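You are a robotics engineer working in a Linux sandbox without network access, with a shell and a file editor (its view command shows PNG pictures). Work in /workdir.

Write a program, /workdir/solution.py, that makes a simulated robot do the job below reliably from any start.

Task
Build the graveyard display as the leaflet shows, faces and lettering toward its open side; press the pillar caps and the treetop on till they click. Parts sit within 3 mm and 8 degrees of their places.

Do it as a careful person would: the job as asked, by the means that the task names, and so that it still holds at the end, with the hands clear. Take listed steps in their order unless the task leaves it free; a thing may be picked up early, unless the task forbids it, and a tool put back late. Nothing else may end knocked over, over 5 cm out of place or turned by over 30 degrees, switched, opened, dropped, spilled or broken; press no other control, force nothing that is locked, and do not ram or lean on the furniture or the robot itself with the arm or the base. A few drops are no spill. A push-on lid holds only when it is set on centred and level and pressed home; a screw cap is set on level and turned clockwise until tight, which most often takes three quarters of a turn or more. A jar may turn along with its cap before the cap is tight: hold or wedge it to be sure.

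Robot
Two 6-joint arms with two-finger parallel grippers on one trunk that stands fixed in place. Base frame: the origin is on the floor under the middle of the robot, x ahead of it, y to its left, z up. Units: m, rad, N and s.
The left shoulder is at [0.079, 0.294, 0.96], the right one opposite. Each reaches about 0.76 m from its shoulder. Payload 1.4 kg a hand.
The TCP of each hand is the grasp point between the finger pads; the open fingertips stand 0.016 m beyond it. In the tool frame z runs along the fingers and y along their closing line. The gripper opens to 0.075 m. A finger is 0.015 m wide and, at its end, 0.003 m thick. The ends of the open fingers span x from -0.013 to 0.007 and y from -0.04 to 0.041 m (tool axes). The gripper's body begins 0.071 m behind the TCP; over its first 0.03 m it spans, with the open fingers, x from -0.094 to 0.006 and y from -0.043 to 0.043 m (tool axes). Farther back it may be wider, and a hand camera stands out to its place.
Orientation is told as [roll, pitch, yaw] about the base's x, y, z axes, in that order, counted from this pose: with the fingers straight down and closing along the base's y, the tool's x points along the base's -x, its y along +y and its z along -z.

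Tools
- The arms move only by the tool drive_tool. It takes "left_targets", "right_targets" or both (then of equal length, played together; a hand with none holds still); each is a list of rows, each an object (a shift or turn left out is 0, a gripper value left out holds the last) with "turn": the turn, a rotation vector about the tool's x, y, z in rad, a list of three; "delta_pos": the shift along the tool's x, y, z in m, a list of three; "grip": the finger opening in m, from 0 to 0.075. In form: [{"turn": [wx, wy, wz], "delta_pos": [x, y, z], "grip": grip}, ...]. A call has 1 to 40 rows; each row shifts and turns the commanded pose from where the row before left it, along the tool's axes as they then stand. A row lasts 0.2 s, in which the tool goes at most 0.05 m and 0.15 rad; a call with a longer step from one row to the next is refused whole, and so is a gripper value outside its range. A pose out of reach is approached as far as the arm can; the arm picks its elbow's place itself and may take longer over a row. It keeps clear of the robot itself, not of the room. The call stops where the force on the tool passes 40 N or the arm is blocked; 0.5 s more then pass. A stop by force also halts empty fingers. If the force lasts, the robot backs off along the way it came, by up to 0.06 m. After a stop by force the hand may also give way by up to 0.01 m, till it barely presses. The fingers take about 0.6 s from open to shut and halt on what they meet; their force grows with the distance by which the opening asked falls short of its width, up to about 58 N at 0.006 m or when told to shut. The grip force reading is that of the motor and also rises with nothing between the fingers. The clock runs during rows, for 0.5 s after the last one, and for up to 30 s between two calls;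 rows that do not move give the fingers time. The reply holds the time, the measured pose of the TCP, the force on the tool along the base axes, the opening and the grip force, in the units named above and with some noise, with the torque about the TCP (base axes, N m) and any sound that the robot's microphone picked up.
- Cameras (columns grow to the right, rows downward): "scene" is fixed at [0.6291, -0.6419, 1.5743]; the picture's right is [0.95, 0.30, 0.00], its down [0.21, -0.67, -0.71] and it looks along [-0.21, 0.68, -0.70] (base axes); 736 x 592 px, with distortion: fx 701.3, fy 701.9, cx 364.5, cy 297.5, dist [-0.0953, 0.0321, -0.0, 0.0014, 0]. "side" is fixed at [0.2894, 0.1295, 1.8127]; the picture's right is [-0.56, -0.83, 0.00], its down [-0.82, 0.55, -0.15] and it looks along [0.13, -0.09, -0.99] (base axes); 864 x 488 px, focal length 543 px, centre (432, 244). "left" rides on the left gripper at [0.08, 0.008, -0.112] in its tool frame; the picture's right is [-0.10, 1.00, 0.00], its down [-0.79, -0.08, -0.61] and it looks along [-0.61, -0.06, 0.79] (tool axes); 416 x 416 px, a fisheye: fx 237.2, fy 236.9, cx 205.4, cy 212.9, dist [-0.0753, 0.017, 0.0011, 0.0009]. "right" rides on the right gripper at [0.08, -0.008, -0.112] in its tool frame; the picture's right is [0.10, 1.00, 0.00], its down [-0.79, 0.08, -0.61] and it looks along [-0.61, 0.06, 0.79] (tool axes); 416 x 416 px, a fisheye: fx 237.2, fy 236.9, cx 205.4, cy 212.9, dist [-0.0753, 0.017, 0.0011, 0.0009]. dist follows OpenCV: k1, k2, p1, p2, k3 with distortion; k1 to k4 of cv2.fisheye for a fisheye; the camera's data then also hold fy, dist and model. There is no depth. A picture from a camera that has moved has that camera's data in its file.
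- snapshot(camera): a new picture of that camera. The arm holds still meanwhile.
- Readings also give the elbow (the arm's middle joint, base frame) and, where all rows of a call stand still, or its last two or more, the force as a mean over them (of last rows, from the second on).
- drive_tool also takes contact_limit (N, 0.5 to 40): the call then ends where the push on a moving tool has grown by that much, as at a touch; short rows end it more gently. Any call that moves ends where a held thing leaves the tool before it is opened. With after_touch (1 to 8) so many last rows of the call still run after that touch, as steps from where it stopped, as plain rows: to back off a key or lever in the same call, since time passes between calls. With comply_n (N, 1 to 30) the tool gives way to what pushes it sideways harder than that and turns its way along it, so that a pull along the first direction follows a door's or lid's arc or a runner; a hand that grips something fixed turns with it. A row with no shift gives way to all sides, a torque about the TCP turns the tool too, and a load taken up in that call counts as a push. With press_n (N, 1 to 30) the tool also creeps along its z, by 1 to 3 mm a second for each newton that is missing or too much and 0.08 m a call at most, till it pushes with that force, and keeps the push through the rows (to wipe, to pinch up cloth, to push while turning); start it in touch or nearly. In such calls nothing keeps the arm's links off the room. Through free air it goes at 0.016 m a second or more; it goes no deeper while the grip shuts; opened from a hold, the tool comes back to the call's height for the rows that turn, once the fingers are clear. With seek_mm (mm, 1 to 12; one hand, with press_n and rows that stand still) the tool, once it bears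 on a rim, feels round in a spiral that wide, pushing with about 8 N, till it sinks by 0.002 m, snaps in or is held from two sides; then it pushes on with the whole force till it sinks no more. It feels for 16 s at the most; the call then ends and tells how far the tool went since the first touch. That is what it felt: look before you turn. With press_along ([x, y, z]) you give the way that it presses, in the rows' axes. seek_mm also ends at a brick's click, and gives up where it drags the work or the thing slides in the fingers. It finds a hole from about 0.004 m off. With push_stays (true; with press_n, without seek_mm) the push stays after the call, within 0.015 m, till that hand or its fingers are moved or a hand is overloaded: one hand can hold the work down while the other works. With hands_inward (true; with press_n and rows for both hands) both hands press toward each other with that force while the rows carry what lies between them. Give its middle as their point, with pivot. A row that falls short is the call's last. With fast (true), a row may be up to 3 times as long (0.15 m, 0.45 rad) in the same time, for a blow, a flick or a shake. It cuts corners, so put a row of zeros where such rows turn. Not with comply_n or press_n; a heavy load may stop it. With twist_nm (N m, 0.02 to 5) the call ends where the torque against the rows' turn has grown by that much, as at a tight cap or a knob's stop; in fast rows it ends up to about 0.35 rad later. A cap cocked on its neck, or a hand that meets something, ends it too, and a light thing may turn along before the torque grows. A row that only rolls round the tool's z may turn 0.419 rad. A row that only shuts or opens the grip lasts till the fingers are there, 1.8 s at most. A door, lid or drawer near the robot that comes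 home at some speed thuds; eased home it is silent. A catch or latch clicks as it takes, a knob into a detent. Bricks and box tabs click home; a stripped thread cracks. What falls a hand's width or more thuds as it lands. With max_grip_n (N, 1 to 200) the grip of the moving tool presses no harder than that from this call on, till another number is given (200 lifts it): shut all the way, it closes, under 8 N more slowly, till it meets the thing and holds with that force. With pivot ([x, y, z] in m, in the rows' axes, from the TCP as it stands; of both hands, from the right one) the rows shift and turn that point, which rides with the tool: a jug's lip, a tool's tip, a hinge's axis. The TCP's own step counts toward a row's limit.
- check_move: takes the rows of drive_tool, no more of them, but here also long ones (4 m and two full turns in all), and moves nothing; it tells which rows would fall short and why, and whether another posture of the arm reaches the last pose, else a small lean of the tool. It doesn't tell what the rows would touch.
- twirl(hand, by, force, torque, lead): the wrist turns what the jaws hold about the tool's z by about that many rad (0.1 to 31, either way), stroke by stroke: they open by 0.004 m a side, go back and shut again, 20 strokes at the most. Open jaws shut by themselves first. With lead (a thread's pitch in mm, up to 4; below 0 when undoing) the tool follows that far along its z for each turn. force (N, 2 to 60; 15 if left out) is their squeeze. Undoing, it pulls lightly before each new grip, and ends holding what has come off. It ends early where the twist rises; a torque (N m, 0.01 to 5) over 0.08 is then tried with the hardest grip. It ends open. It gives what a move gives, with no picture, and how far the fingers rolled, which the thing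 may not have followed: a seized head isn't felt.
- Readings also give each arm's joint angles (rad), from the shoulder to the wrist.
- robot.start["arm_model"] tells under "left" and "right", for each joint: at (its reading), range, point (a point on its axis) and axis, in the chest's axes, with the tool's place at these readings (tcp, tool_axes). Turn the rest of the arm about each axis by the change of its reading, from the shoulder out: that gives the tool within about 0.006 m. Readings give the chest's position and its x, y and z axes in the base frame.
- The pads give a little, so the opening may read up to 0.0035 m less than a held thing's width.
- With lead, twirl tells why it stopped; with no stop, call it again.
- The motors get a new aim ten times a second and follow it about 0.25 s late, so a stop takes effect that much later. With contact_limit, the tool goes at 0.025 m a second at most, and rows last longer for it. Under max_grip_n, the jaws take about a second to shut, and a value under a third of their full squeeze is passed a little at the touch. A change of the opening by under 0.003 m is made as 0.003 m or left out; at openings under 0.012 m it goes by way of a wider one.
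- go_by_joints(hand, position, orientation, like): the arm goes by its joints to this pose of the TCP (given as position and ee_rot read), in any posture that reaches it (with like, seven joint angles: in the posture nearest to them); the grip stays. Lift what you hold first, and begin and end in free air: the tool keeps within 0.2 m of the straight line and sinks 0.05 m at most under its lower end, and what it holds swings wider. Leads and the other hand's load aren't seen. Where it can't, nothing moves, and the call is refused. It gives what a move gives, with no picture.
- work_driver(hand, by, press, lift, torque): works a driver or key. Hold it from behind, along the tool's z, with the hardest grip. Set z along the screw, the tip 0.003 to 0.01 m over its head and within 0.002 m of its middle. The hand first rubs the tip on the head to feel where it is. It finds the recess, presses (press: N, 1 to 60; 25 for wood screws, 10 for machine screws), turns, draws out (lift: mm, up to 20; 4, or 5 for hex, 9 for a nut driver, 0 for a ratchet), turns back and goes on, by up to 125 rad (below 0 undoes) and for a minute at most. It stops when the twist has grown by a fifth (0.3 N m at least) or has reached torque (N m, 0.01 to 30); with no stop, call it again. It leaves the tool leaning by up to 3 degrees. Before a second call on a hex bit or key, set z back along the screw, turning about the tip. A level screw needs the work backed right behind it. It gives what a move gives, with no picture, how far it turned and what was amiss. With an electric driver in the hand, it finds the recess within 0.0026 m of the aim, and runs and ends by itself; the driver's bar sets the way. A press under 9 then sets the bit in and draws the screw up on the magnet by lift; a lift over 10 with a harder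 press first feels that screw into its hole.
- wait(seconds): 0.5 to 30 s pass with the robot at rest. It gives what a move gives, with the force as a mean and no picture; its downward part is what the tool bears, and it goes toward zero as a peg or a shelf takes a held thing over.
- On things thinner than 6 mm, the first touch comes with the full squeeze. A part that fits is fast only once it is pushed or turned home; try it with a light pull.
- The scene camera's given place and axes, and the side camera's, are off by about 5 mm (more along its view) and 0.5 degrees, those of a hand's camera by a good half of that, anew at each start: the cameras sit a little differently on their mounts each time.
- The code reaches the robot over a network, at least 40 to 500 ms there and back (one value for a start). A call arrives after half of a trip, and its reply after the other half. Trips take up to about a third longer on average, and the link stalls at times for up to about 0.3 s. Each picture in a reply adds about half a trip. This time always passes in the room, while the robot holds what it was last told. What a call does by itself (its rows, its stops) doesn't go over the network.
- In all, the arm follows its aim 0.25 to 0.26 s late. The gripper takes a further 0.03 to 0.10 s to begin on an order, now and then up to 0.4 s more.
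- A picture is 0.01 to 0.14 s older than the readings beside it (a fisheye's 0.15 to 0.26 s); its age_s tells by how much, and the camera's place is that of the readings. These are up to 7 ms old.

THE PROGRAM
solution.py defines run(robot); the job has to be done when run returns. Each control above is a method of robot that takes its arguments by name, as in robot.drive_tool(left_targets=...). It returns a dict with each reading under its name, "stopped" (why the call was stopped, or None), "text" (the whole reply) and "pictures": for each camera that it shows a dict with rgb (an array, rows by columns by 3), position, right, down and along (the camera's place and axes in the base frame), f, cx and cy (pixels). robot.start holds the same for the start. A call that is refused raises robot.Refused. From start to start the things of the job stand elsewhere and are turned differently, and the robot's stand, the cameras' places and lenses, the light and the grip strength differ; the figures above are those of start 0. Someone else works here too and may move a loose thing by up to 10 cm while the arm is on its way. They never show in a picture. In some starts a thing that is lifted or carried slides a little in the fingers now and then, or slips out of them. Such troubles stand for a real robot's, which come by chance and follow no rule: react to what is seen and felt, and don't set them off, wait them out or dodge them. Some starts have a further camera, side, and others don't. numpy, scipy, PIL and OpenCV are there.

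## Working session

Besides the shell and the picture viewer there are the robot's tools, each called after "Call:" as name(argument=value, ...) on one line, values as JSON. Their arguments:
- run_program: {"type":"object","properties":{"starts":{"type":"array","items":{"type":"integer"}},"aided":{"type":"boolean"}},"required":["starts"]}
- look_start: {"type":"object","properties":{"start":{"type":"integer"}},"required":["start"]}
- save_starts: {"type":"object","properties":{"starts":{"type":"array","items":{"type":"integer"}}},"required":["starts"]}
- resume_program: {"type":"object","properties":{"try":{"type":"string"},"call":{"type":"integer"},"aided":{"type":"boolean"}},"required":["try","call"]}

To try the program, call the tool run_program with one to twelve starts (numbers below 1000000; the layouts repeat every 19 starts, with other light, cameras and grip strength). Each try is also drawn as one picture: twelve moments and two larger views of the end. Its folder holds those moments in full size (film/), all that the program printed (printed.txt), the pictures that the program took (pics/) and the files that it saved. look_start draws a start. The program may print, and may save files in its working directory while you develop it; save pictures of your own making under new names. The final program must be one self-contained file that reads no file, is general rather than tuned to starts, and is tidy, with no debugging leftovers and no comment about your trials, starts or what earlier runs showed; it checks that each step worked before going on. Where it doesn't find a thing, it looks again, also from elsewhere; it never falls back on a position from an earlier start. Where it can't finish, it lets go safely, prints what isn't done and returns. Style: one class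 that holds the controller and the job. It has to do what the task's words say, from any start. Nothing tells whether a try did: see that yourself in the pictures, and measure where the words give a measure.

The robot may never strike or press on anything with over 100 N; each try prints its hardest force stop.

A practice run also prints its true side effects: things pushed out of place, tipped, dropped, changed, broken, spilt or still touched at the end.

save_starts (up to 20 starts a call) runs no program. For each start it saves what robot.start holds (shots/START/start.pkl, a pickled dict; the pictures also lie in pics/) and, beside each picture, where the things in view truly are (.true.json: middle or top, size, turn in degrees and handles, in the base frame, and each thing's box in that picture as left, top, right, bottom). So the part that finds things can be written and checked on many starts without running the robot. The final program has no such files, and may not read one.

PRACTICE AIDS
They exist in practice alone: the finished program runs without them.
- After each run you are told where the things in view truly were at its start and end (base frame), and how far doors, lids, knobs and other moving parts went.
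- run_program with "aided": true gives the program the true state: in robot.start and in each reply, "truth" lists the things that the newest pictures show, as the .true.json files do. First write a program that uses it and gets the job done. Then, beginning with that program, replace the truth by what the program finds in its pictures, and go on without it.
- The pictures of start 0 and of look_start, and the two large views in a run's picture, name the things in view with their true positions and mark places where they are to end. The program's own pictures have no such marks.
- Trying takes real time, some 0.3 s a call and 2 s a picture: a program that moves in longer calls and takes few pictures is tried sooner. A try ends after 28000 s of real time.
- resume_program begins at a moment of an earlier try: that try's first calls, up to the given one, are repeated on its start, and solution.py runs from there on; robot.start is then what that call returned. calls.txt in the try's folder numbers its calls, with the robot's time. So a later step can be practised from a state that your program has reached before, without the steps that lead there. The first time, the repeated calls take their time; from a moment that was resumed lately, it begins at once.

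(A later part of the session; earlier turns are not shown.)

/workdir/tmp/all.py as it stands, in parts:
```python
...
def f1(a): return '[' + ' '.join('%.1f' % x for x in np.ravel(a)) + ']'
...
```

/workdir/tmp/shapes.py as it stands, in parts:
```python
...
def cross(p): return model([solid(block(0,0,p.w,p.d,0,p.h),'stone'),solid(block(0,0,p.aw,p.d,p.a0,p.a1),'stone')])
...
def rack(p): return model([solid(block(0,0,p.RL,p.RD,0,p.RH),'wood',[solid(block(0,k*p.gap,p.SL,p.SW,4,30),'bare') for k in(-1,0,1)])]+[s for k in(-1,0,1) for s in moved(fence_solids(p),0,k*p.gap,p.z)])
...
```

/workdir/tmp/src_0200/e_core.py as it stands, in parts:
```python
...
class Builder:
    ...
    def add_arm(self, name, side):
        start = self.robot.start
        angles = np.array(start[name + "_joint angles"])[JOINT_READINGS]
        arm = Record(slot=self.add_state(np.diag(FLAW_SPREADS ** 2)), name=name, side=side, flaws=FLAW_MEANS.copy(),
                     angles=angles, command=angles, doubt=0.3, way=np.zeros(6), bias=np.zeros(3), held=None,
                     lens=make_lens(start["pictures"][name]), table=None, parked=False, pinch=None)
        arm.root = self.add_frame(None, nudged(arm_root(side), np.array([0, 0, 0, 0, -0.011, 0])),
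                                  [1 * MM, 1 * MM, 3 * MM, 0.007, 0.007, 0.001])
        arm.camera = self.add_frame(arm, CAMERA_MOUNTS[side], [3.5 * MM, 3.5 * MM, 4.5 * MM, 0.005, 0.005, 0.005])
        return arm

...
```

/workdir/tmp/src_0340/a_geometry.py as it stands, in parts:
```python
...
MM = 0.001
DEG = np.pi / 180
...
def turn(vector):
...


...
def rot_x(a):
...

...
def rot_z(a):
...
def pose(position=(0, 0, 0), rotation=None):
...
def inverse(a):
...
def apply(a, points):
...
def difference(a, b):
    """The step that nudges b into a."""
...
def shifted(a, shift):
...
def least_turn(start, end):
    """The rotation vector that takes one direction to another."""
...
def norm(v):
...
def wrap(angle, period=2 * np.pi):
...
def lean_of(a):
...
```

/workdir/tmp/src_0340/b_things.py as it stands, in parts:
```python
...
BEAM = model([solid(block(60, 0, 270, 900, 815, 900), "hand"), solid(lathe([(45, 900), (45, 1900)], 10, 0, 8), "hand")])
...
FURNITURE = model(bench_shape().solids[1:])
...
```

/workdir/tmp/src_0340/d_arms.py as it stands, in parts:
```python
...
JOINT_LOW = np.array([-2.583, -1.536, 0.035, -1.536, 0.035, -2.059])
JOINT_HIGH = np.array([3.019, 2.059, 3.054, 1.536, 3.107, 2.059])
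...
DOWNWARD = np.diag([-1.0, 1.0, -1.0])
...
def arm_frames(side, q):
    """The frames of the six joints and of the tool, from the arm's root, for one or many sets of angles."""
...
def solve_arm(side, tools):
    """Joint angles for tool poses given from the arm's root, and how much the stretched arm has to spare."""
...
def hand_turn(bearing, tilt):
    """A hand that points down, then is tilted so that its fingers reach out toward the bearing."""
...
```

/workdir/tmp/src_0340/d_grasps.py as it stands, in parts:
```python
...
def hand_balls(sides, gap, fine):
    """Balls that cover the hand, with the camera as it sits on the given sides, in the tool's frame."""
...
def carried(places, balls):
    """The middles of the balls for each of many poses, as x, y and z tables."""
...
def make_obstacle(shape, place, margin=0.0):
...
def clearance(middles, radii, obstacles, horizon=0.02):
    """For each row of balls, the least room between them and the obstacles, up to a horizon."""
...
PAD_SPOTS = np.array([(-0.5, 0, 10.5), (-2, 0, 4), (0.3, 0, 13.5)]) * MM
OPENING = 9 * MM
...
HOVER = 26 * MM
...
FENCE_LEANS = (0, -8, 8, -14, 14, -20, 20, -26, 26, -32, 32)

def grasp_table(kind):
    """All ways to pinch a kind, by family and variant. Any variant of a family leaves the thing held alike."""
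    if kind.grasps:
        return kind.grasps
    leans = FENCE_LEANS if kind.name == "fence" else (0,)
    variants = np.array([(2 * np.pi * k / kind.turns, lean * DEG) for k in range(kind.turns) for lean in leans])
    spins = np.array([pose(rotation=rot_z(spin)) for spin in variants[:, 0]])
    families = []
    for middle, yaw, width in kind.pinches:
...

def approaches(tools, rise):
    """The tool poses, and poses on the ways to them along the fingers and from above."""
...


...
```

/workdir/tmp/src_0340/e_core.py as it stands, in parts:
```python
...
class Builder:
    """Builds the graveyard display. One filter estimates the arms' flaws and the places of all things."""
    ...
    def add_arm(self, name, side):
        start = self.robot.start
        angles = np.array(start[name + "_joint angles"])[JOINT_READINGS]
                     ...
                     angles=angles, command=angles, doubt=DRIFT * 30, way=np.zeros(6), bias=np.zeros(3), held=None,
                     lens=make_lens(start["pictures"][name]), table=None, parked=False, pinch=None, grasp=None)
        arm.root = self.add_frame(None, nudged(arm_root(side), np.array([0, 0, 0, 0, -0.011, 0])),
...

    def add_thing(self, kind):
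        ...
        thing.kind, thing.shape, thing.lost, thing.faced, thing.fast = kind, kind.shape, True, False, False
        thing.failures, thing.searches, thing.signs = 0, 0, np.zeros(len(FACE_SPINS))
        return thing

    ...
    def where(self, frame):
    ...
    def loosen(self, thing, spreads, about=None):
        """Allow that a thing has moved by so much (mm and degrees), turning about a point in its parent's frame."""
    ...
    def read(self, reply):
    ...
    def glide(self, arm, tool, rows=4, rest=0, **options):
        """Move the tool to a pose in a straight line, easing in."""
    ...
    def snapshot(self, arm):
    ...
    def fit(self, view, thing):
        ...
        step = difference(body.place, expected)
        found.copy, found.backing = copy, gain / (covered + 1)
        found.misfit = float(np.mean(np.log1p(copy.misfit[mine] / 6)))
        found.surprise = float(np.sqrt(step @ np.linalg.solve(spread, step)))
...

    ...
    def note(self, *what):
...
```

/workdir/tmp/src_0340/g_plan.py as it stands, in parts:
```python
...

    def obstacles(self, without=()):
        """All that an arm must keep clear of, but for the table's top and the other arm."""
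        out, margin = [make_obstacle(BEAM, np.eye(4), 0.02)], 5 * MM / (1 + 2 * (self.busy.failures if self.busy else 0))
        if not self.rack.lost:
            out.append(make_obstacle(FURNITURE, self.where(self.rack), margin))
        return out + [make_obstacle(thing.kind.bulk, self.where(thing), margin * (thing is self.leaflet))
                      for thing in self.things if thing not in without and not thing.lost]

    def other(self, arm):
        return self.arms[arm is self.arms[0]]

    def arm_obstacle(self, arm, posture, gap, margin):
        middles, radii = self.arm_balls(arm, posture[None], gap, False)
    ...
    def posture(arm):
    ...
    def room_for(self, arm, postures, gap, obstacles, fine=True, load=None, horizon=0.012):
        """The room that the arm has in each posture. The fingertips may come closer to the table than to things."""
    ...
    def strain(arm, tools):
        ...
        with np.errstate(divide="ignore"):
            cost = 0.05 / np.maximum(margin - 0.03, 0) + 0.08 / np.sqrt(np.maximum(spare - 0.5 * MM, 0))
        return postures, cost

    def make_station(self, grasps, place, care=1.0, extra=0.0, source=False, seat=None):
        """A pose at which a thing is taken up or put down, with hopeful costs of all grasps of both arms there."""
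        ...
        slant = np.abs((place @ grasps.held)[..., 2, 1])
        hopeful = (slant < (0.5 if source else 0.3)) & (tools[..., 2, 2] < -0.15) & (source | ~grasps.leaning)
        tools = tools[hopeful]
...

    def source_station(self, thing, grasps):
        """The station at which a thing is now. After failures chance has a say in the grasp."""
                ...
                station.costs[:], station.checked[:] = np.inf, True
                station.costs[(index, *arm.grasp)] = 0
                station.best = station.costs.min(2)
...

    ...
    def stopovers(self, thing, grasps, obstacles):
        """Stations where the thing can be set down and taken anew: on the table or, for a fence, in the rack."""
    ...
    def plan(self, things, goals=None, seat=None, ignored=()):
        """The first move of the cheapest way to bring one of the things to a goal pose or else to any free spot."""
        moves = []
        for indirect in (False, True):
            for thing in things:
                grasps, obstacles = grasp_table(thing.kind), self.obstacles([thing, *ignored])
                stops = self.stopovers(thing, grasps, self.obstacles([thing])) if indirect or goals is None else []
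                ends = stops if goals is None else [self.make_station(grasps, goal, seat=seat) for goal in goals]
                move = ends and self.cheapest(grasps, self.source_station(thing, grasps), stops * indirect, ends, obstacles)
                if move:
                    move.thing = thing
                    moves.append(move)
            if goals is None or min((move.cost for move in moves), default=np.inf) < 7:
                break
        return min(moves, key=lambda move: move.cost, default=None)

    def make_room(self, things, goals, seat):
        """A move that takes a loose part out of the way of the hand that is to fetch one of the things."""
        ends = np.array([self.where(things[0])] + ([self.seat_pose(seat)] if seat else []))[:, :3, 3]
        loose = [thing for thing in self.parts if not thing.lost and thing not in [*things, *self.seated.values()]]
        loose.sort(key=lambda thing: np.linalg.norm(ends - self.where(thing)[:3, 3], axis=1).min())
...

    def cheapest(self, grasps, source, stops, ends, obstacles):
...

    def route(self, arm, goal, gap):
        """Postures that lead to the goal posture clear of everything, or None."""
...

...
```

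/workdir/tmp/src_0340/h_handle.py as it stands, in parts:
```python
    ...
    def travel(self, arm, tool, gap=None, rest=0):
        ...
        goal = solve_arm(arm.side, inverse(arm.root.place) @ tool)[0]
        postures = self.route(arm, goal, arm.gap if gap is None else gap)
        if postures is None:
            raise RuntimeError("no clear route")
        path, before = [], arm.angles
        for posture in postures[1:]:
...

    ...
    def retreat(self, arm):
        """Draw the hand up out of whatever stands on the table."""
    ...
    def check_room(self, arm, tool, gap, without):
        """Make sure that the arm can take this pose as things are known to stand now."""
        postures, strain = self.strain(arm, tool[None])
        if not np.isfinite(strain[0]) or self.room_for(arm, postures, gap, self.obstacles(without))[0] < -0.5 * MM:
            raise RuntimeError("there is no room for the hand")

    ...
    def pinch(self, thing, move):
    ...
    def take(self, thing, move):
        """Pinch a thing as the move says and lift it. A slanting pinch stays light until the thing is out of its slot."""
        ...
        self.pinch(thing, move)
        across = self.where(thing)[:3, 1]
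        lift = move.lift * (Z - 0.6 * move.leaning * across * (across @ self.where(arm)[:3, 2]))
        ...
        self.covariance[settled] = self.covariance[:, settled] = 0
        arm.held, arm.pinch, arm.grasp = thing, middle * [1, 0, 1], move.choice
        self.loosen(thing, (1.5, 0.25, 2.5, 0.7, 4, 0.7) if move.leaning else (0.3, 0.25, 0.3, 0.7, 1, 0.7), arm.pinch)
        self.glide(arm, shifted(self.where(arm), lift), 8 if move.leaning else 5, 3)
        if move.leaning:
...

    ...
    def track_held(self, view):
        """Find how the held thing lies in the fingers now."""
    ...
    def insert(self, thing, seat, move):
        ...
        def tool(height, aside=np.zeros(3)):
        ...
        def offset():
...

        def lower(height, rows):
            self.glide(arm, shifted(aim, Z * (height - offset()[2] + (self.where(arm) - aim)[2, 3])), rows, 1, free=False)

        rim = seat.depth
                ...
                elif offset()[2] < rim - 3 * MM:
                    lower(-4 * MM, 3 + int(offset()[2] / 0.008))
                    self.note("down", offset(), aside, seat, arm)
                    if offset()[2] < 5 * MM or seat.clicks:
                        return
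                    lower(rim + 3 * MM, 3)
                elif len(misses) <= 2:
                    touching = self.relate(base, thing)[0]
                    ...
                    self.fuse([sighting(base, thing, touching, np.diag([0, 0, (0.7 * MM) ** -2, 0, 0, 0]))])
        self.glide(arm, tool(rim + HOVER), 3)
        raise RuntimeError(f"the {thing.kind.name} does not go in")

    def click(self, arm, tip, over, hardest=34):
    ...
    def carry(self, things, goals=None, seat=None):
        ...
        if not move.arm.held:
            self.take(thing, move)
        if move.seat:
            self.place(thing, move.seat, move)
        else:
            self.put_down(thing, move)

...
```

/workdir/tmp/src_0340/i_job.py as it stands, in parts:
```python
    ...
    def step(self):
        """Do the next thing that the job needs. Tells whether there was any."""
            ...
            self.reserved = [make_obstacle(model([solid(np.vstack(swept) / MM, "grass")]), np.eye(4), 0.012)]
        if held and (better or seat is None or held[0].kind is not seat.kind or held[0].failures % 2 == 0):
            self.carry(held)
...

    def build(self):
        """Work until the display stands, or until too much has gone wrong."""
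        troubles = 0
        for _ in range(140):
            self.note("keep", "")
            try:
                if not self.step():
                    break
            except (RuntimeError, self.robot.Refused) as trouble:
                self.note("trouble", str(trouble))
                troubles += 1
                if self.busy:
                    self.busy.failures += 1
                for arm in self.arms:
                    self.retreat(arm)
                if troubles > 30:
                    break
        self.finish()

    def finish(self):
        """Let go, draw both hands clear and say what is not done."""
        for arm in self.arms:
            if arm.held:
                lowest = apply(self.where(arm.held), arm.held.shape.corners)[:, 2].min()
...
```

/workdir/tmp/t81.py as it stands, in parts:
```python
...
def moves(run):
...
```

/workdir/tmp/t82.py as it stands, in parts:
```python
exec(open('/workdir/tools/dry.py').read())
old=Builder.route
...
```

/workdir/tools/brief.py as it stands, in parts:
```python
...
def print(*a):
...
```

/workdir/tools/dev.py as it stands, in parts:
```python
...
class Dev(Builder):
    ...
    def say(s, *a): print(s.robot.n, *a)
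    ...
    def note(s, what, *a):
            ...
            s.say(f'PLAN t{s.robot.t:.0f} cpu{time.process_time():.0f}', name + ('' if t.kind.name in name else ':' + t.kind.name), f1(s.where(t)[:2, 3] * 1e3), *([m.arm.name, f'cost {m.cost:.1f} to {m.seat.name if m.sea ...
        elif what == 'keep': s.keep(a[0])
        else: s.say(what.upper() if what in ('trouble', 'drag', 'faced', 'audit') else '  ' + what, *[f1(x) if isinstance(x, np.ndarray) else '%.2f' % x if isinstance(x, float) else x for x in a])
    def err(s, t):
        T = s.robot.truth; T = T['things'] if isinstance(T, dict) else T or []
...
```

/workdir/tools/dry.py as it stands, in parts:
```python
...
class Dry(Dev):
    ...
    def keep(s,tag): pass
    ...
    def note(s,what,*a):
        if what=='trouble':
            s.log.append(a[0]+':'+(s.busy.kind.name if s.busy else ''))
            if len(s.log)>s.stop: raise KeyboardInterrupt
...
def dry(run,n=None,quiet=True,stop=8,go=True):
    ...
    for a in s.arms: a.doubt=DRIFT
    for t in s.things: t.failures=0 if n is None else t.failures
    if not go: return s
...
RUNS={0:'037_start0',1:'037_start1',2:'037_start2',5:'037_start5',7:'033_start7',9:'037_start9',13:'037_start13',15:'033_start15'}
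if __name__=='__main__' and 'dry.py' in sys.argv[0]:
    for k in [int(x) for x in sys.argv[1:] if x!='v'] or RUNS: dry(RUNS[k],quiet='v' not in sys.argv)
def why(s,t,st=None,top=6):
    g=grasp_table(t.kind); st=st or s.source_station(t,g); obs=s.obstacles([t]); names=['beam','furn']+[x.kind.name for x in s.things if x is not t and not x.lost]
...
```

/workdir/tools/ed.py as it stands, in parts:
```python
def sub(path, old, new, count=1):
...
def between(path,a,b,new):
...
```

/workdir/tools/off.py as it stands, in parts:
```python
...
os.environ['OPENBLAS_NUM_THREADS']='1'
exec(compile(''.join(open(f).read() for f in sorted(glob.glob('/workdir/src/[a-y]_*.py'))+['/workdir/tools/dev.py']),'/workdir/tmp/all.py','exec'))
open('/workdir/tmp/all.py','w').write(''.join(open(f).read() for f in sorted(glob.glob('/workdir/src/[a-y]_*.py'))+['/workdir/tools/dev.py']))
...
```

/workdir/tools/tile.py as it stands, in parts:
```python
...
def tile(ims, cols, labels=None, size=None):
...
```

```bash
cd /workdir; sed -n 147,172p runs/037_start2/printed.txt | cut -c1-200; python tools/pic.py 037_start2 139 160 168
```

```text
134   cross q0.18 s3.1 b0.17 err[3.6 -0.4 -0.8] held [23.5 0.0 41.8]
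136   cross q0.19 s1.6 b0.03 err[0.6 0.1 0.2] held [22.5 -1.2 41.4]
136   plinth q0.11 s2.2 b0.78 
138   hover [0.3 1.5 8.2] aside [0.0 0.0] F -0.13
139   cross q0.14 s1.4 b-0.07 err[0.5 -0.9 -0.1] held [22.4 -1.6 41.8]
139   plinth q0.10 s1.7 b0.76 
141   hover [1.1 1.5 0.2] aside [0.0 0.0] F 0.5
143   hover [-0.7 -0.2 1.1] aside [0.0 0.0] F 0.0
144   try [2.9 -2.2 -0.1] aside [0.0 0.0] F 1.1
147   hover [0.8 -0.4 1.9] aside [0.2 0.0] F 1.0
148   try [2.2 -0.6 -0.6] aside [0.2 0.0] F 3.1
151   hover [-0.4 -0.1 0.1] aside [0.0 0.2] F 0.6
152   try [3.3 -2.3 -0.3] aside [0.0 0.2] F 1.7
155   hover [-0.2 0.6 0.6] aside [0.2 0.2] F -0.3
156   try [3.9 -1.6 -0.3] aside [0.2 0.2] F 0.7
159   hover [0.4 0.8 7.3] aside [0.8 0.2] F 0.04
160   cross q0.13 s0.7 b-0.12 err[1.0 -1.5 -0.1] held [22.6 -1.7 41.9]
160   cross q0.13 s4.1 b-0.00 err[1.0 -1.5 -0.1] held [22.6 -1.7 41.9]
160   plinth q0.10 s1.5 b0.76 
163   hover [-0.5 -0.7 -0.0] aside [0.0 0.0] F -0.3
164   try [-0.8 -1.1 -4.9] aside [0.0 0.0] F -0.1
165   down [-1.2 -0.6 -2.0] aside [0.0 0.0] F 0.8
168   plinth q0.12 s1.0 b0.83 
168   cross q0.57 s7.2 b-0.26 err[-44.7 9.4 11.8]
168 TROUBLE the cross is not where it was
170   plinth q0.11 s1.3 b0.81 
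44 44
```

View /workdir/tmp/a.png

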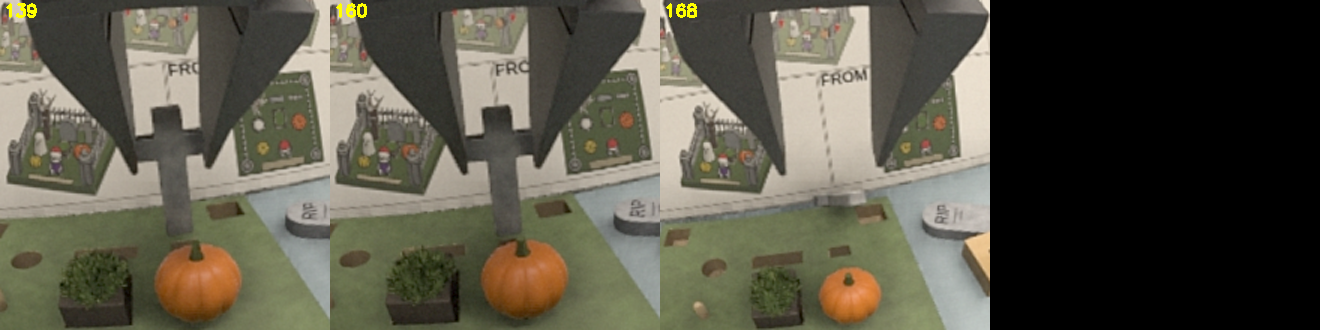

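```bash
cd /workdir; PYTHONPATH=tools python - <<'E'
from ed import *
between('src/d_grasps.py','def grasp_table(kind):','def approaches(','''def fits_round(kind, tools, gaps, back, needed):
    """Whether the fingers, opened so wide and drawn back so far, have the needed room beside the thing that they pinch."""
    fits, own = np.zeros(len(tools), bool), [make_obstacle(kind.bulk, np.eye(4))]
    for gap in np.unique(gaps):
        balls = hand_balls((-1, 1), gap, True)
        fits[gaps == gap] = clearance(carried(tools[gaps == gap] @ pose(-Z * back), balls), balls[:, 3], own, 0.002) > needed
    return fits


def make_grasps(kind, families):
    """A table of pinches by family and variant. Any variant of a family leaves the thing held alike.

    A family gives the hold and poses askew to it from which the thing settles into it, the width, and the spot on the pads."""
    tools, widths, spots = (np.array(column) for column in zip(*families))
    kept = fits_round(kind, tools[:, 0], widths, 0, -1.6 * MM)
    tools, widths, spots = tools[kept], widths[kept], spots[kept]
    skews = np.linalg.norm(np.cross(tools[:, :, :3, 1], tools[:, :1, :3, 1]), axis=-1)
    openings = widths[:, None] + OPENING + np.round(12 * skews) * 2 * MM
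    middles = tools[:, 0, :3, 3] + (tools[:, 0, :3, :3] @ spots[..., None])[..., 0]
    costs = (spots[:, 2:] > 12 * MM) + skews / (8 * DEG) + 8 * np.abs(middles[:, :1])
    costs += 250 * np.abs(middles[:, 1:2]) * (kind.name != "plinth")
    for column, back in product(range(tools.shape[1]), (0, 0.012, 0.026)):
        rows = np.flatnonzero(np.isfinite(costs[:, 0] + costs[:, column]))
        costs[rows[~fits_round(kind, tools[rows, column], openings[rows, column], back, 1.5 * MM)], column] = np.inf
    kept = np.isfinite(costs[:, 0])
    columns = np.tile(np.arange(tools.shape[1]), kind.turns)
    spins = np.repeat([pose(rotation=rot_z(2 * np.pi * k / kind.turns)) for k in range(kind.turns)], tools.shape[1], 0)
    return Record(tools=spins @ tools[kept][:, columns], held=spins @ tools[kept, :1], openings=openings[kept][:, columns],
                  costs=costs[kept][:, columns], widths=widths[kept], spots=spots[kept], leaning=columns > 0, spins=spins)


def grasp_table(kind):
    """The usual ways to pinch a kind."""
    if not kind.grasps:
        leans, families = FENCE_LEANS if kind.name == "fence" else (0,), []
        for middle, yaw, width in kind.pinches:
            yaws = np.arange(12, 372, 15) if yaw is None else np.arange(yaw, yaw + 360, 90 if kind.turns == 4 else 180)
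            for closing, tilt, spot in product(yaws[yaws - yaws[0] < 360 / kind.turns], range(-180, 180, 10),
                                               PAD_SPOTS[:2 if kind.name in ("fence", "treetop") else 3]):
                attitude = hand_turn((closing - 90) * DEG, tilt * DEG)
                tools = [pose(np.multiply(middle, MM), rot_x(lean * DEG) @ attitude) @ pose(-spot) for lean in leans]
                families.append((tools, width * MM, spot))
        kind.grasps = make_grasps(kind, families)
    return kind.grasps


def askew_families(kind, attitude):
    """The pinches that a hand with this attitude, in the thing's frame, makes with its fingers somewhat askew."""
    families, closing = [], attitude[:, 1]
    for middle, yaw, width in kind.pinches:
        bearing = np.arctan2(closing[1], closing[0])
        off = 0 if yaw is None else wrap(bearing - yaw * DEG, np.pi / 2 if kind.turns == 4 else np.pi)
        righting = least_turn(closing, rot_z(bearing - off) @ X)
        if norm(righting) < (14 if kind.rights else 38) * DEG:
            families += [([pose(np.multiply(middle, MM), rotation) @ pose(-spot) for rotation in (turn(righting) @ attitude, attitude)],
                          width * MM, spot) for spot in PAD_SPOTS[::2]]
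    return families


def with_hold(grasps, hold, width, spot):
    """The table with a hand's present hold as its first family."""
    tools, row = grasps.spins @ hold, np.zeros(len(grasps.spins))
    first = dict(tools=tools, held=tools, openings=row + width + OPENING, costs=row, widths=width, spots=spot)
    return Record(leaning=grasps.leaning, **{name: np.concatenate([[value], getattr(grasps, name)]) for name, value in first.items()})


def make_move(arm, grasps, family, variant):
    return Record(arm=arm, width=grasps.widths[family], spot=grasps.spots[family],
                  grasp=grasps.tools[family, variant], held=grasps.held[family, variant],
                  opening=grasps.openings[family, variant], leaning=grasps.leaning[variant])


''')
E
cat tools/ed.py; grep -n "def approaches" -B3 src/d_grasps.py | head
```

```text
def sub(path, old, new, count=1):
    path='/workdir/src/'+path if '/' not in path else path
    s=open(path).read(); assert s.count(old)>=1,(path,old); open(path,'w').write(s.replace(old,new,count))
def between(path,a,b,new):
    path='/workdir/src/'+path if '/' not in path else path
    s=open(path).read(); i=s.index(a); j=s.index(b,i+1) if b else len(s); open(path,'w').write(s[:i]+new+s[j:])
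149-                  opening=grasps.openings[family, variant], leaning=grasps.leaning[variant])
150-
151-
152:def approaches(tools, rise):
```

```bash
cd /workdir; PYTHONPATH=tools python - <<'E'
from ed import *
f='g_plan.py'
between(f,'    def obstacles(self','    def other(','''    def obstacles(self, without=()):
        """All that an arm must keep clear of, but for the table's top and the other arm.

        The more often the task in hand has failed, the closer the hand may come; it may even brush the kit's own parts."""
        leeway = min(self.busy.failures if self.busy else 0, 5) * 0.5 * MM
        out, margin = [make_obstacle(BEAM, np.eye(4), 0.02 - 5 * leeway)], max(5 * MM - 6 * leeway, 0)
        if not self.rack.lost:
            out.append(make_obstacle(FURNITURE, self.where(self.rack), margin))
        return out + [make_obstacle(thing.kind.bulk, self.where(thing), margin if thing is self.leaflet else -leeway)
                      for thing in self.things if thing not in without and not thing.lost]

''')
sub(f,'''            cost = 0.05 / np.maximum(margin - 0.03, 0) + 0.08 / np.sqrt(np.maximum(spare - 0.5 * MM, 0))
        return postures, cost
''','''            slack = np.maximum(spare - 0.3 * MM, 0)
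            return postures, 0.05 / np.maximum(margin - 0.03, 0) + 0.08 / np.sqrt(slack) + (7 * MM / (slack + MM)) ** 2

    def grasps_for(self, thing):
        grasps, arm = grasp_table(thing.kind), thing.parent
        return with_hold(grasps, inverse(thing.place), arm.gap + MM, arm.pinch) if arm in self.arms else grasps

    def odd_grasps(self, thing):
        """Pinches made up for a thing that the usual ones do not get to, from random attitudes that reach it."""
        place, chance, count, families = self.where(thing), self.chance, 4000, []
        middle = apply(place, thing.shape.middle)
        for arm in self.arms:
            outward = middle - arm.root.place[:3, 3]
            angles = np.c_[np.arctan2(outward[1], outward[0]) + chance.normal(size=count) * chance.choice([0.1, 0.4, 1.2], count),
                           -chance.uniform(-0.3, 1.5, count), chance.uniform(-2, 2, count) * chance.choice([0.2, 1], count)]
            tools = np.tile(pose(middle - 0.025 * outward / norm(outward)), (count, 1, 1))
            tools[:, :3, :3] = Rotation.from_euler("ZYZ", angles).as_matrix() @ DOWNWARD
            own = [family for tool in tools[np.isfinite(self.strain(arm, tools)[1])][:700]
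                   for family in askew_families(thing.kind, place[:3, :3].T @ tool[:3, :3])]
            if own:
                strain = self.strain(arm, place @ np.array([family[0][1] for family in own]))[1]
                families += [own[k] for k in chance.permutation(np.flatnonzero(np.isfinite(strain)))[:600]]
        return make_grasps(thing.kind, families) if families else None
''')
sub(f,'hopeful = (slant < (0.5 if source else 0.3)) &','hopeful = (slant < (0.3 if seat and not source else 0.65)) &')
sub(f,'station.costs[(index, *arm.grasp)] = 0','station.costs[index, 0, 0] = 0')
between(f,'        moves = []\n        for indirect','    def make_room','''        moves = []
        for indirect, odd, enough in ((False, False, 7), (True, False, 14), (True, True, 0)):
            for thing in things:
                grasps = self.grasps_for(thing) if not odd else thing.parent not in self.arms and self.odd_grasps(thing)
                if not grasps or not len(grasps.costs):
                    continue
                stops = self.stopovers(thing, grasps, self.obstacles([thing])) if indirect or goals is None else []
                ends = stops if goals is None else [self.make_station(grasps, goal, seat=seat) for goal in goals]
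                move = ends and self.cheapest(grasps, self.source_station(thing, grasps), stops * indirect, ends,
                                              self.obstacles([thing, *ignored]))
                if move:
                    move.thing = thing
                    moves.append(move)
            if min((move.cost for move in moves), default=np.inf) < enough + 7 * (goals is None):
                break
        return min(moves, key=lambda move: move.cost, default=None)

''')
between(f,'    def route(self',None,'''    def waypoints(self, arm, ends):
        """Postures to pass through between two others: over either end, and random ones that are drawn up and in."""
        tools = arm_frames(arm.side, ends)[:, 6]
        inward = -tools[:, :3, 3] * [1, 1, 0] / np.linalg.norm(tools[:, :2, 3], axis=1, keepdims=True)
        over = np.array([shifted(tool @ pose(-Z * back), Z * rise + way * drawn) for tool, way in zip(tools, inward)
                         for back, rise, drawn in self.chance.random((14, 3)) ** 2 * (0.06, 0.14, 0.1)])
        share, lift, fold = self.chance.random((3, 90, 1))
        share = np.clip(2 * share - 0.5, 0, 1)
        nodes = (ends[0] + share * (ends[1] - ends[0]) + lift ** 2 * [0, -0.9, 0, 0, 0, 0]
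                 + (1.3 * fold - 0.3) * lift * [0, -0.4, 0.9, -0.6, 0, 0])
        nodes[60:] += self.chance.normal(size=(30, 6)) * [0.2, 0.1, 0.1, 0.3, 0.3, 0.4]
        return np.clip(np.vstack([solve_arm(arm.side, over)[0], nodes]), JOINT_LOW + 0.12, JOINT_HIGH - 0.12)

    def route(self, arm, goal, gap, strictness):
        """Postures that lead to the goal posture clear of everything, or None."""
        ends, other = np.array([self.posture(arm), goal]), self.other(arm)
        obstacles = self.obstacles([arm.held]) + [self.arm_obstacle(other, self.posture(other), other.gap, 0.03)]
        load = apply(arm.held.place, arm.held.kind.points) if arm.held else None
        weights = np.array([0.5, 0.5, 0.4, 0.25, 0.2, 0.08])
        at_ends = self.room_for(arm, ends, gap, obstacles, False, load, 0.03)

        def lack(postures):
            """How much of the wanted room each posture lacks; no end of it where there is too little."""
            wanted = np.minimum(0.028, (at_ends + 0.35 * np.linalg.norm((postures[:, None] - ends) * weights, axis=-1)).min(1))
            room = self.room_for(arm, postures, gap, obstacles, False, load, 0.03)
            return np.where(room < np.minimum(strictness * wanted, wanted) - 2.5 * MM, 100, np.maximum(wanted - room, 0))

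        nodes = self.waypoints(arm, ends)
        nodes = np.vstack([ends, nodes[lack(nodes) < 0.03 * (1 - strictness)]])
        lengths = np.linalg.norm((nodes[:, None] - nodes) * weights, axis=-1)
        costs, checked = lengths + 0.04, set()
        for _ in range(120):
            total, before = shortest_path(costs, indices=1, return_predecessors=True)
            if total[0] > 100:
                return None
            path = [0]
            while path[-1] != 1:
                path.append(before[path[-1]])
            legs = [leg for leg in zip(path, path[1:]) if leg not in checked]
            if not legs:
                return nodes[path]
            for a, b in legs:
                postures = np.linspace(nodes[a], nodes[b], int(lengths[a, b] / 0.012) + 2)
                costs[a, b] = costs[b, a] = costs[a, b] + 15 * lack(postures).max()
                checked |= {(a, b), (b, a)}
        return None

''')
f='h_handle.py'
sub(f,'''        postures = self.route(arm, goal, arm.gap if gap is None else gap)
        if postures is None:
            raise RuntimeError("no clear route")
''','''        for strictness in (0.75, 0.6, 0.45, 0.3):
            postures = self.route(arm, goal, arm.gap if gap is None else gap, strictness)
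            if postures is not None:
                break
        else:
            raise RuntimeError("no clear route")
''')
sub(f,'self.obstacles(without))[0] < -0.5 * MM:','self.obstacles(without))[0] < -1.5 * MM:')
sub(f,'across = self.where(thing)[:3, 1]','across = (self.where(thing) @ move.held)[:3, 1]')
sub(f,'arm.held, arm.pinch, arm.grasp = thing, middle * [1, 0, 1], move.choice','arm.held, arm.pinch, thing.setbacks = thing, middle * [1, 0, 1], 0')
sub(f,'''        self.loosen(thing, (1.5, 0.25, 2.5, 0.7, 4, 0.7) if move.leaning else (0.3, 0.25, 0.3, 0.7, 1, 0.7), arm.pinch)
''','''        askew = 5 if move.leaning and thing.kind.name != "fence" else 0.7
        self.loosen(thing, (1.5, 0.25, 2.5, askew, 4, askew) if move.leaning else (0.3, 0.25, 0.3, 0.7, 1, 0.7), arm.pinch)
''')
sub(f,'''        def lower(height, rows):
            self.glide(arm, shifted(aim, Z * (height - offset()[2] + (self.where(arm) - aim)[2, 3])), rows, 1, free=False)
''','''        def lower(height, rows, rest=1):
            self.glide(arm, shifted(aim, Z * (height - offset()[2] + (self.where(arm) - aim)[2, 3])), rows, rest, free=False)

        def sink():
            """Go down by stages for as long as the thing follows, then see that it has not just slid in the fingers."""
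            while True:
                before = offset()[2]
                lower(max(before - 13 * MM, -4 * MM), 4, 2)
                if not 2 * MM < offset()[2] < before - 5 * MM:
                    break
            self.track_held(self.snapshot(arm))
            self.note("down", offset(), aside, seat, arm)
            return ((offset()[2] < max(5 * MM, 0.35 * rim) or seat.clicks) and norm(offset()[:2]) < 5 * MM
                    and lean_of(self.where(thing)) < 12 * DEG)
''')
sub(f,'''                    lower(-4 * MM, 3 + int(offset()[2] / 0.008))
                    self.note("down", offset(), aside, seat, arm)
                    if offset()[2] < 5 * MM or seat.clicks:
                        return
                    lower(rim + 3 * MM, 3)
''','''                    if sink():
                        return
                    lower(rim + 3 * MM, 3)
                    self.check_room(arm, tool(0), move.width, [thing])
''')
sub(f,'''        self.glide(arm, tool(rim + HOVER), 3)
        raise''','''        self.glide(arm, tool(rim + HOVER), 3)
        thing.setbacks += 1
        raise''')
sub(f,'''            self.take(thing, move)
        if move.seat:''','''            self.take(thing, move)
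            slip = difference(inverse(thing.place), move.held)
            if norm(slip[:3]) > 6 * MM or norm(slip[3:]) > 8 * DEG:
                return
        if move.seat:''')
f='e_core.py'
sub(f,'pinch=None, grasp=None)','pinch=None)')
sub(f,'thing.failures, thing.searches, thing.signs = 0, 0, np','thing.failures, thing.setbacks, thing.searches, thing.signs = 0, 0, 0, np')
sub(f,'''        found.copy, found.backing = copy, gain / (covered + 1)
''','''        found.copy, found.backing = copy, 1.0 if thing is arm.held else gain / (covered + 1)
''')
f='i_job.py'
sub(f,'or held[0].failures % 2 == 0):','or held[0].setbacks > 1 and held[0].setbacks % 3 != 1):')
between(f,'    def build(self)','    def finish','''    def build(self):
        """Work until the display stands, or until too much has gone wrong."""
        troubles, shaken = 0, False
        for _ in range(160):
            self.note("keep", "")
            try:
                if shaken:
                    shaken = False
                    for arm in self.arms:
                        self.retreat(arm)
                if not self.step():
                    break
            except Exception as trouble:
                self.note("trouble", trouble)
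                troubles, shaken = troubles + 1, True
                if self.busy:
                    self.busy.failures += 1
                    self.busy.setbacks += 1
                if troubles > 30:
                    break
        self.finish()

''')
sub('/workdir/tools/dev.py',"        elif what == 'keep': s.keep(a[0])\n","        elif what == 'keep': s.keep(a[0])\n        elif what == 'trouble': s.say('TROUBLE', a[0] if type(a[0]) is RuntimeError else 'BUG ' + __import__('traceback').format_exc(-4))\n")
sub('/workdir/tools/dry.py',"s.log.append(a[0]+':'","s.log.append((str(a[0]) if type(a[0]) is RuntimeError else __import__('traceback').format_exc(-3))+':'")
sub('/workdir/tools/dry.py',"for t in s.things: t.failures=0 if n is None else t.failures","for t in s.things: t.failures=0 if n is None else t.failures; t.setbacks=0")
E
(python tools/dry.py 0 1 2 5 > tmp/d1.txt 2>&1 &  python tools/dry.py 7 9 13 15 > tmp/d2.txt 2>&1; wait); cat tmp/d1.txt tmp/d2.txt | cut -c1-700
```

```text
gave up at doll
037_start0 moves 6 drags 1 cpu 13 {'no doll is to be found:': 9} []
The graveyard display is built.
037_start1 moves 22 drags 0 cpu 97 {'no way to move the yellow pumpkin:yellow pumpkin': 1, 'no clear route:cap': 1} [('yellow pumpkin', 5), ('mound', 4), ('treetop', 6)]
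The graveyard display is built.
037_start2 moves 23 drags 0 cpu 71 {} [('headstone', 18), ('headstone', 8), ('back right cap', 5), ('treetop', 9), ('treetop', 5)]
The graveyard display is built.
037_start5 moves 32 drags 1 cpu 79 {'no clear route:cap': 3, 'no clear route:headstone': 1, 'no clear route:pillar': 1} [('headstone', 6), ('doll', 6), ('ghost', 4), ('back right cap', 9), ('treetop', 9)]
gave up at treetop
033_start7 moves 24 drags 1 cpu 92 {'no way to move the treetop:treetop': 9} [('cross', 6), ('trunk', 12), ('left fence', 4), ('right fence', 5), ('back right cap', 5)]
gave up at front right pillar
037_start9 moves 21 drags 1 cpu 63 {'no clear route:cap': 1, 'no clear route:pillar': 3, 'no way to move the pillar:pillar': 5} [('headstone', 5), ('front right pillar', 27)]
gave up at front right pillar
037_start13 moves 20 drags 0 cpu 93 {'no way to move the mound:mound': 1, 'no clear route:pillar': 8} [('mound', 8)]
gave up at treetop
033_start15 moves 22 drags 1 cpu 27 {'no treetop is to be found:': 9} [('yellow pumpkin', 7), ('right fence', 4), ('front left cap', 9), ('front right cap', 6)]
```

```bash
cd /workdir; cat >> tools/dry.py <<'E'
def route_why(s,arm,goal,gap):
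    other=s.other(arm); names=['beam','furn']+[x.kind.name for x in s.things if x is not arm.held and not x.lost]+['other']
    obs=s.obstacles([arm.held])+[s.arm_obstacle(other,s.posture(other),other.gap,0.03)]; load=apply(arm.held.place,arm.held.kind.points) if arm.held else None
    for nm,q in (('start',s.posture(arm)),('goal',goal)):
        T=arm.root.place@arm_frames(arm.side,q)[6]; own=s.room_for(arm,q[None],gap,[],False,load,.03)[0]
        print('   ',arm.name,nm,f1(T[:3,3]*1e3),'tilt %.0f'%(180-lean_of(T)/DEG),q.round(2),'held' if arm.held else '','gap %.0f own %.0f'%(gap*1e3,own*1e3),[(n,round(float(r)*1e3)) for n,o in zip(names,obs) for r in s.room_for(arm,q[None],gap,[o],False,load,.03) if r<min(own,.02)-1e-4])
def _route(s,arm,goal,gap,strictness):
    r=Builder.route(s,arm,goal,gap,strictness)
    if r is None and strictness<.31: route_why(s,arm,goal,gap)
    return r
Dry.route=_route
E
python - <<'E'
s=open('/workdir/tools/dry.py').read()
i=s.index("if __name__=='__main__'"); j=s.index("def why(")
main=s[i:j]; s=s[:i]+s[j:]+main
open('/workdir/tools/dry.py','w').write(s)
E
(python tools/dry.py 13 5 > tmp/d1.txt 2>&1 &  python tools/dry.py 9 1 > tmp/d2.txt 2>&1; wait); cat tmp/d1.txt tmp/d2.txt | cut -c1-260 | uniq | awk '!s[$0]++'
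```

```text
    left start [437.5 0.3 834.8] tilt 10 [0.65 0.96 1.   1.06 1.67 0.71]  gap 37 own 30 [('cross', 17), ('pillar', 17)]
    left goal [537.7 341.9 824.9] tilt 10 [-0.1   0.96  1.05  1.    1.66  0.54]  gap 37 own 30 [('pillar', 11)]
    left start [437.5 0.3 850.0] tilt 10 [0.65 0.95 0.95 1.12 1.67 0.71]  gap 37 own 30 []
    left goal [538.0 342.1 843.6] tilt 10 [-0.1   0.94  1.    1.06  1.66  0.54]  gap 37 own 30 []
    left start [587.7 312.5 841.6] tilt 40 [-0.14  0.87  1.23  0.68  0.97 -0.95] held gap 18 own 30 []
    left goal [312.1 0.7 838.6] tilt 40 [ 0.74  0.31  2.17  0.12  1.1  -0.63] held gap 18 own 30 []
    left start [587.7 312.5 880.0] tilt 40 [-0.14  0.83  1.14  0.81  0.97 -0.95] held gap 18 own 30 []
    left goal [348.1 -85.4 826.6] tilt 40 [ 0.91  0.55  1.88  0.02  1.47 -0.1 ] held gap 18 own 30 []
    left goal [358.1 -85.4 826.6] tilt 40 [ 0.89  0.57  1.85  0.04  1.46 -0.11] held gap 18 own 30 []
gave up at front right pillar
037_start13 moves 20 drags 0 cpu 99 {'no way to move the mound:mound': 1, 'no clear route:pillar': 8} [('mound', 8)]
    left start [476.2 224.5 810.6] tilt 10 [0.18 0.73 1.51 0.74 1.59 0.17]  gap 42 own 30 [('pillar', 11), ('pillar', 19)]
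    left goal [457.9 118.0 802.5] tilt 0 [ 0.53  0.81  1.41  0.93  1.56 -1.39]  gap 42 own 30 []
    left start [427.7 64.9 802.4] tilt 0 [0.47 0.81 1.42 0.92 1.56 1.41] held gap 23 own 30 []
    left goal [386.7 253.6 787.4] tilt 0 [0.01 0.44 2.12 0.59 1.57 1.79] held gap 23 own 30 []
    left start [385.6 254.7 801.4] tilt 0 [ 0.22  0.55  1.88  0.73  1.56 -0.62]  gap 42 own 30 [('pillar', 17)]
    right start [701.8 -239.6 833.2] tilt 50 [ 0.11  1.06  1.06  0.16  1.6  -0.05] held gap 10 own 30 [('furn', 17), ('leaflet', 11)]
    right goal [478.1 14.9 830.3] tilt 49 [ 0.47  0.87  1.33  0.56  0.77 -1.04] held gap 10 own 30 [('mound', 16), ('cross', 9)]
    left start [417.7 204.9 842.8] tilt 30 [0.32 0.26 2.14 0.28 1.81 0.45] held gap 18 own 30 []
    left goal [508.2 -37.8 839.7] tilt 30 [0.71 1.06 0.81 0.9  1.93 0.74] held gap 18 own 30 [('cross', 17)]
The graveyard display is built.
037_start5 moves 32 drags 1 cpu 79 {'no clear route:cap': 3, 'no clear route:headstone': 1, 'no clear route:pillar': 1} [('headstone', 6), ('doll', 6), ('ghost', 4), ('back right cap', 9), ('treetop', 9)]
    left start [412.5 44.7 802.4] tilt 0 [0.53 0.81 1.43 0.91 1.56 1.42] held gap 23 own 30 []
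    left goal [443.7 251.8 787.4] tilt 0 [0.02 0.69 1.72 0.74 1.57 1.27] held gap 23 own 30 [('pillar', 19)]
    left start [439.6 207.5 836.9] tilt 20 [ 0.23  0.44  1.9   0.48  1.48 -0.23] held gap 18 own 30 []
    left goal [540.4 73.3 834.0] tilt 20 [0.46 1.02 0.9  0.92 1.74 0.52] held gap 18 own 30 []
    left start [483.5 221.9 841.5] tilt 40 [ 0.17  0.36  2.13 -0.03  1.51 -0.06] held gap 18 own 30 []
    left goal [548.3 -62.5 838.6] tilt 40 [0.73 1.2  0.62 0.81 2.05 0.68] held gap 18 own 30 [('cross', 17)]
    left start [779.3 225.3 838.9] tilt 69 [ 0.04  1.31  0.79 -0.13  1.16 -0.55] held gap 18 own 30 [('leaflet', 3)]
    left goal [432.3 -232.2 825.8] tilt 62 [ 1.06  1.05  1.22 -0.14  2.04  0.28] held gap 18 own 30 []
037_start9 moves 21 drags 1 cpu 68 {'no clear route:cap': 1, 'no clear route:pillar': 3, 'no way to move the pillar:pillar': 5} [('headstone', 5), ('front right pillar', 27)]
    left start [431.2 -55.0 840.9] tilt 30 [0.82 0.82 1.28 0.68 1.92 0.72]  gap 35 own 30 []
    left goal [345.5 117.6 802.5] tilt 0 [0.44 0.52 1.94 0.7  1.56 1.25]  gap 35 own 30 []
037_start1 moves 22 drags 0 cpu 95 {'no way to move the yellow pumpkin:yellow pumpkin': 1, 'no clear route:cap': 1} [('yellow pumpkin', 5), ('mound', 4), ('treetop', 6)]
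```

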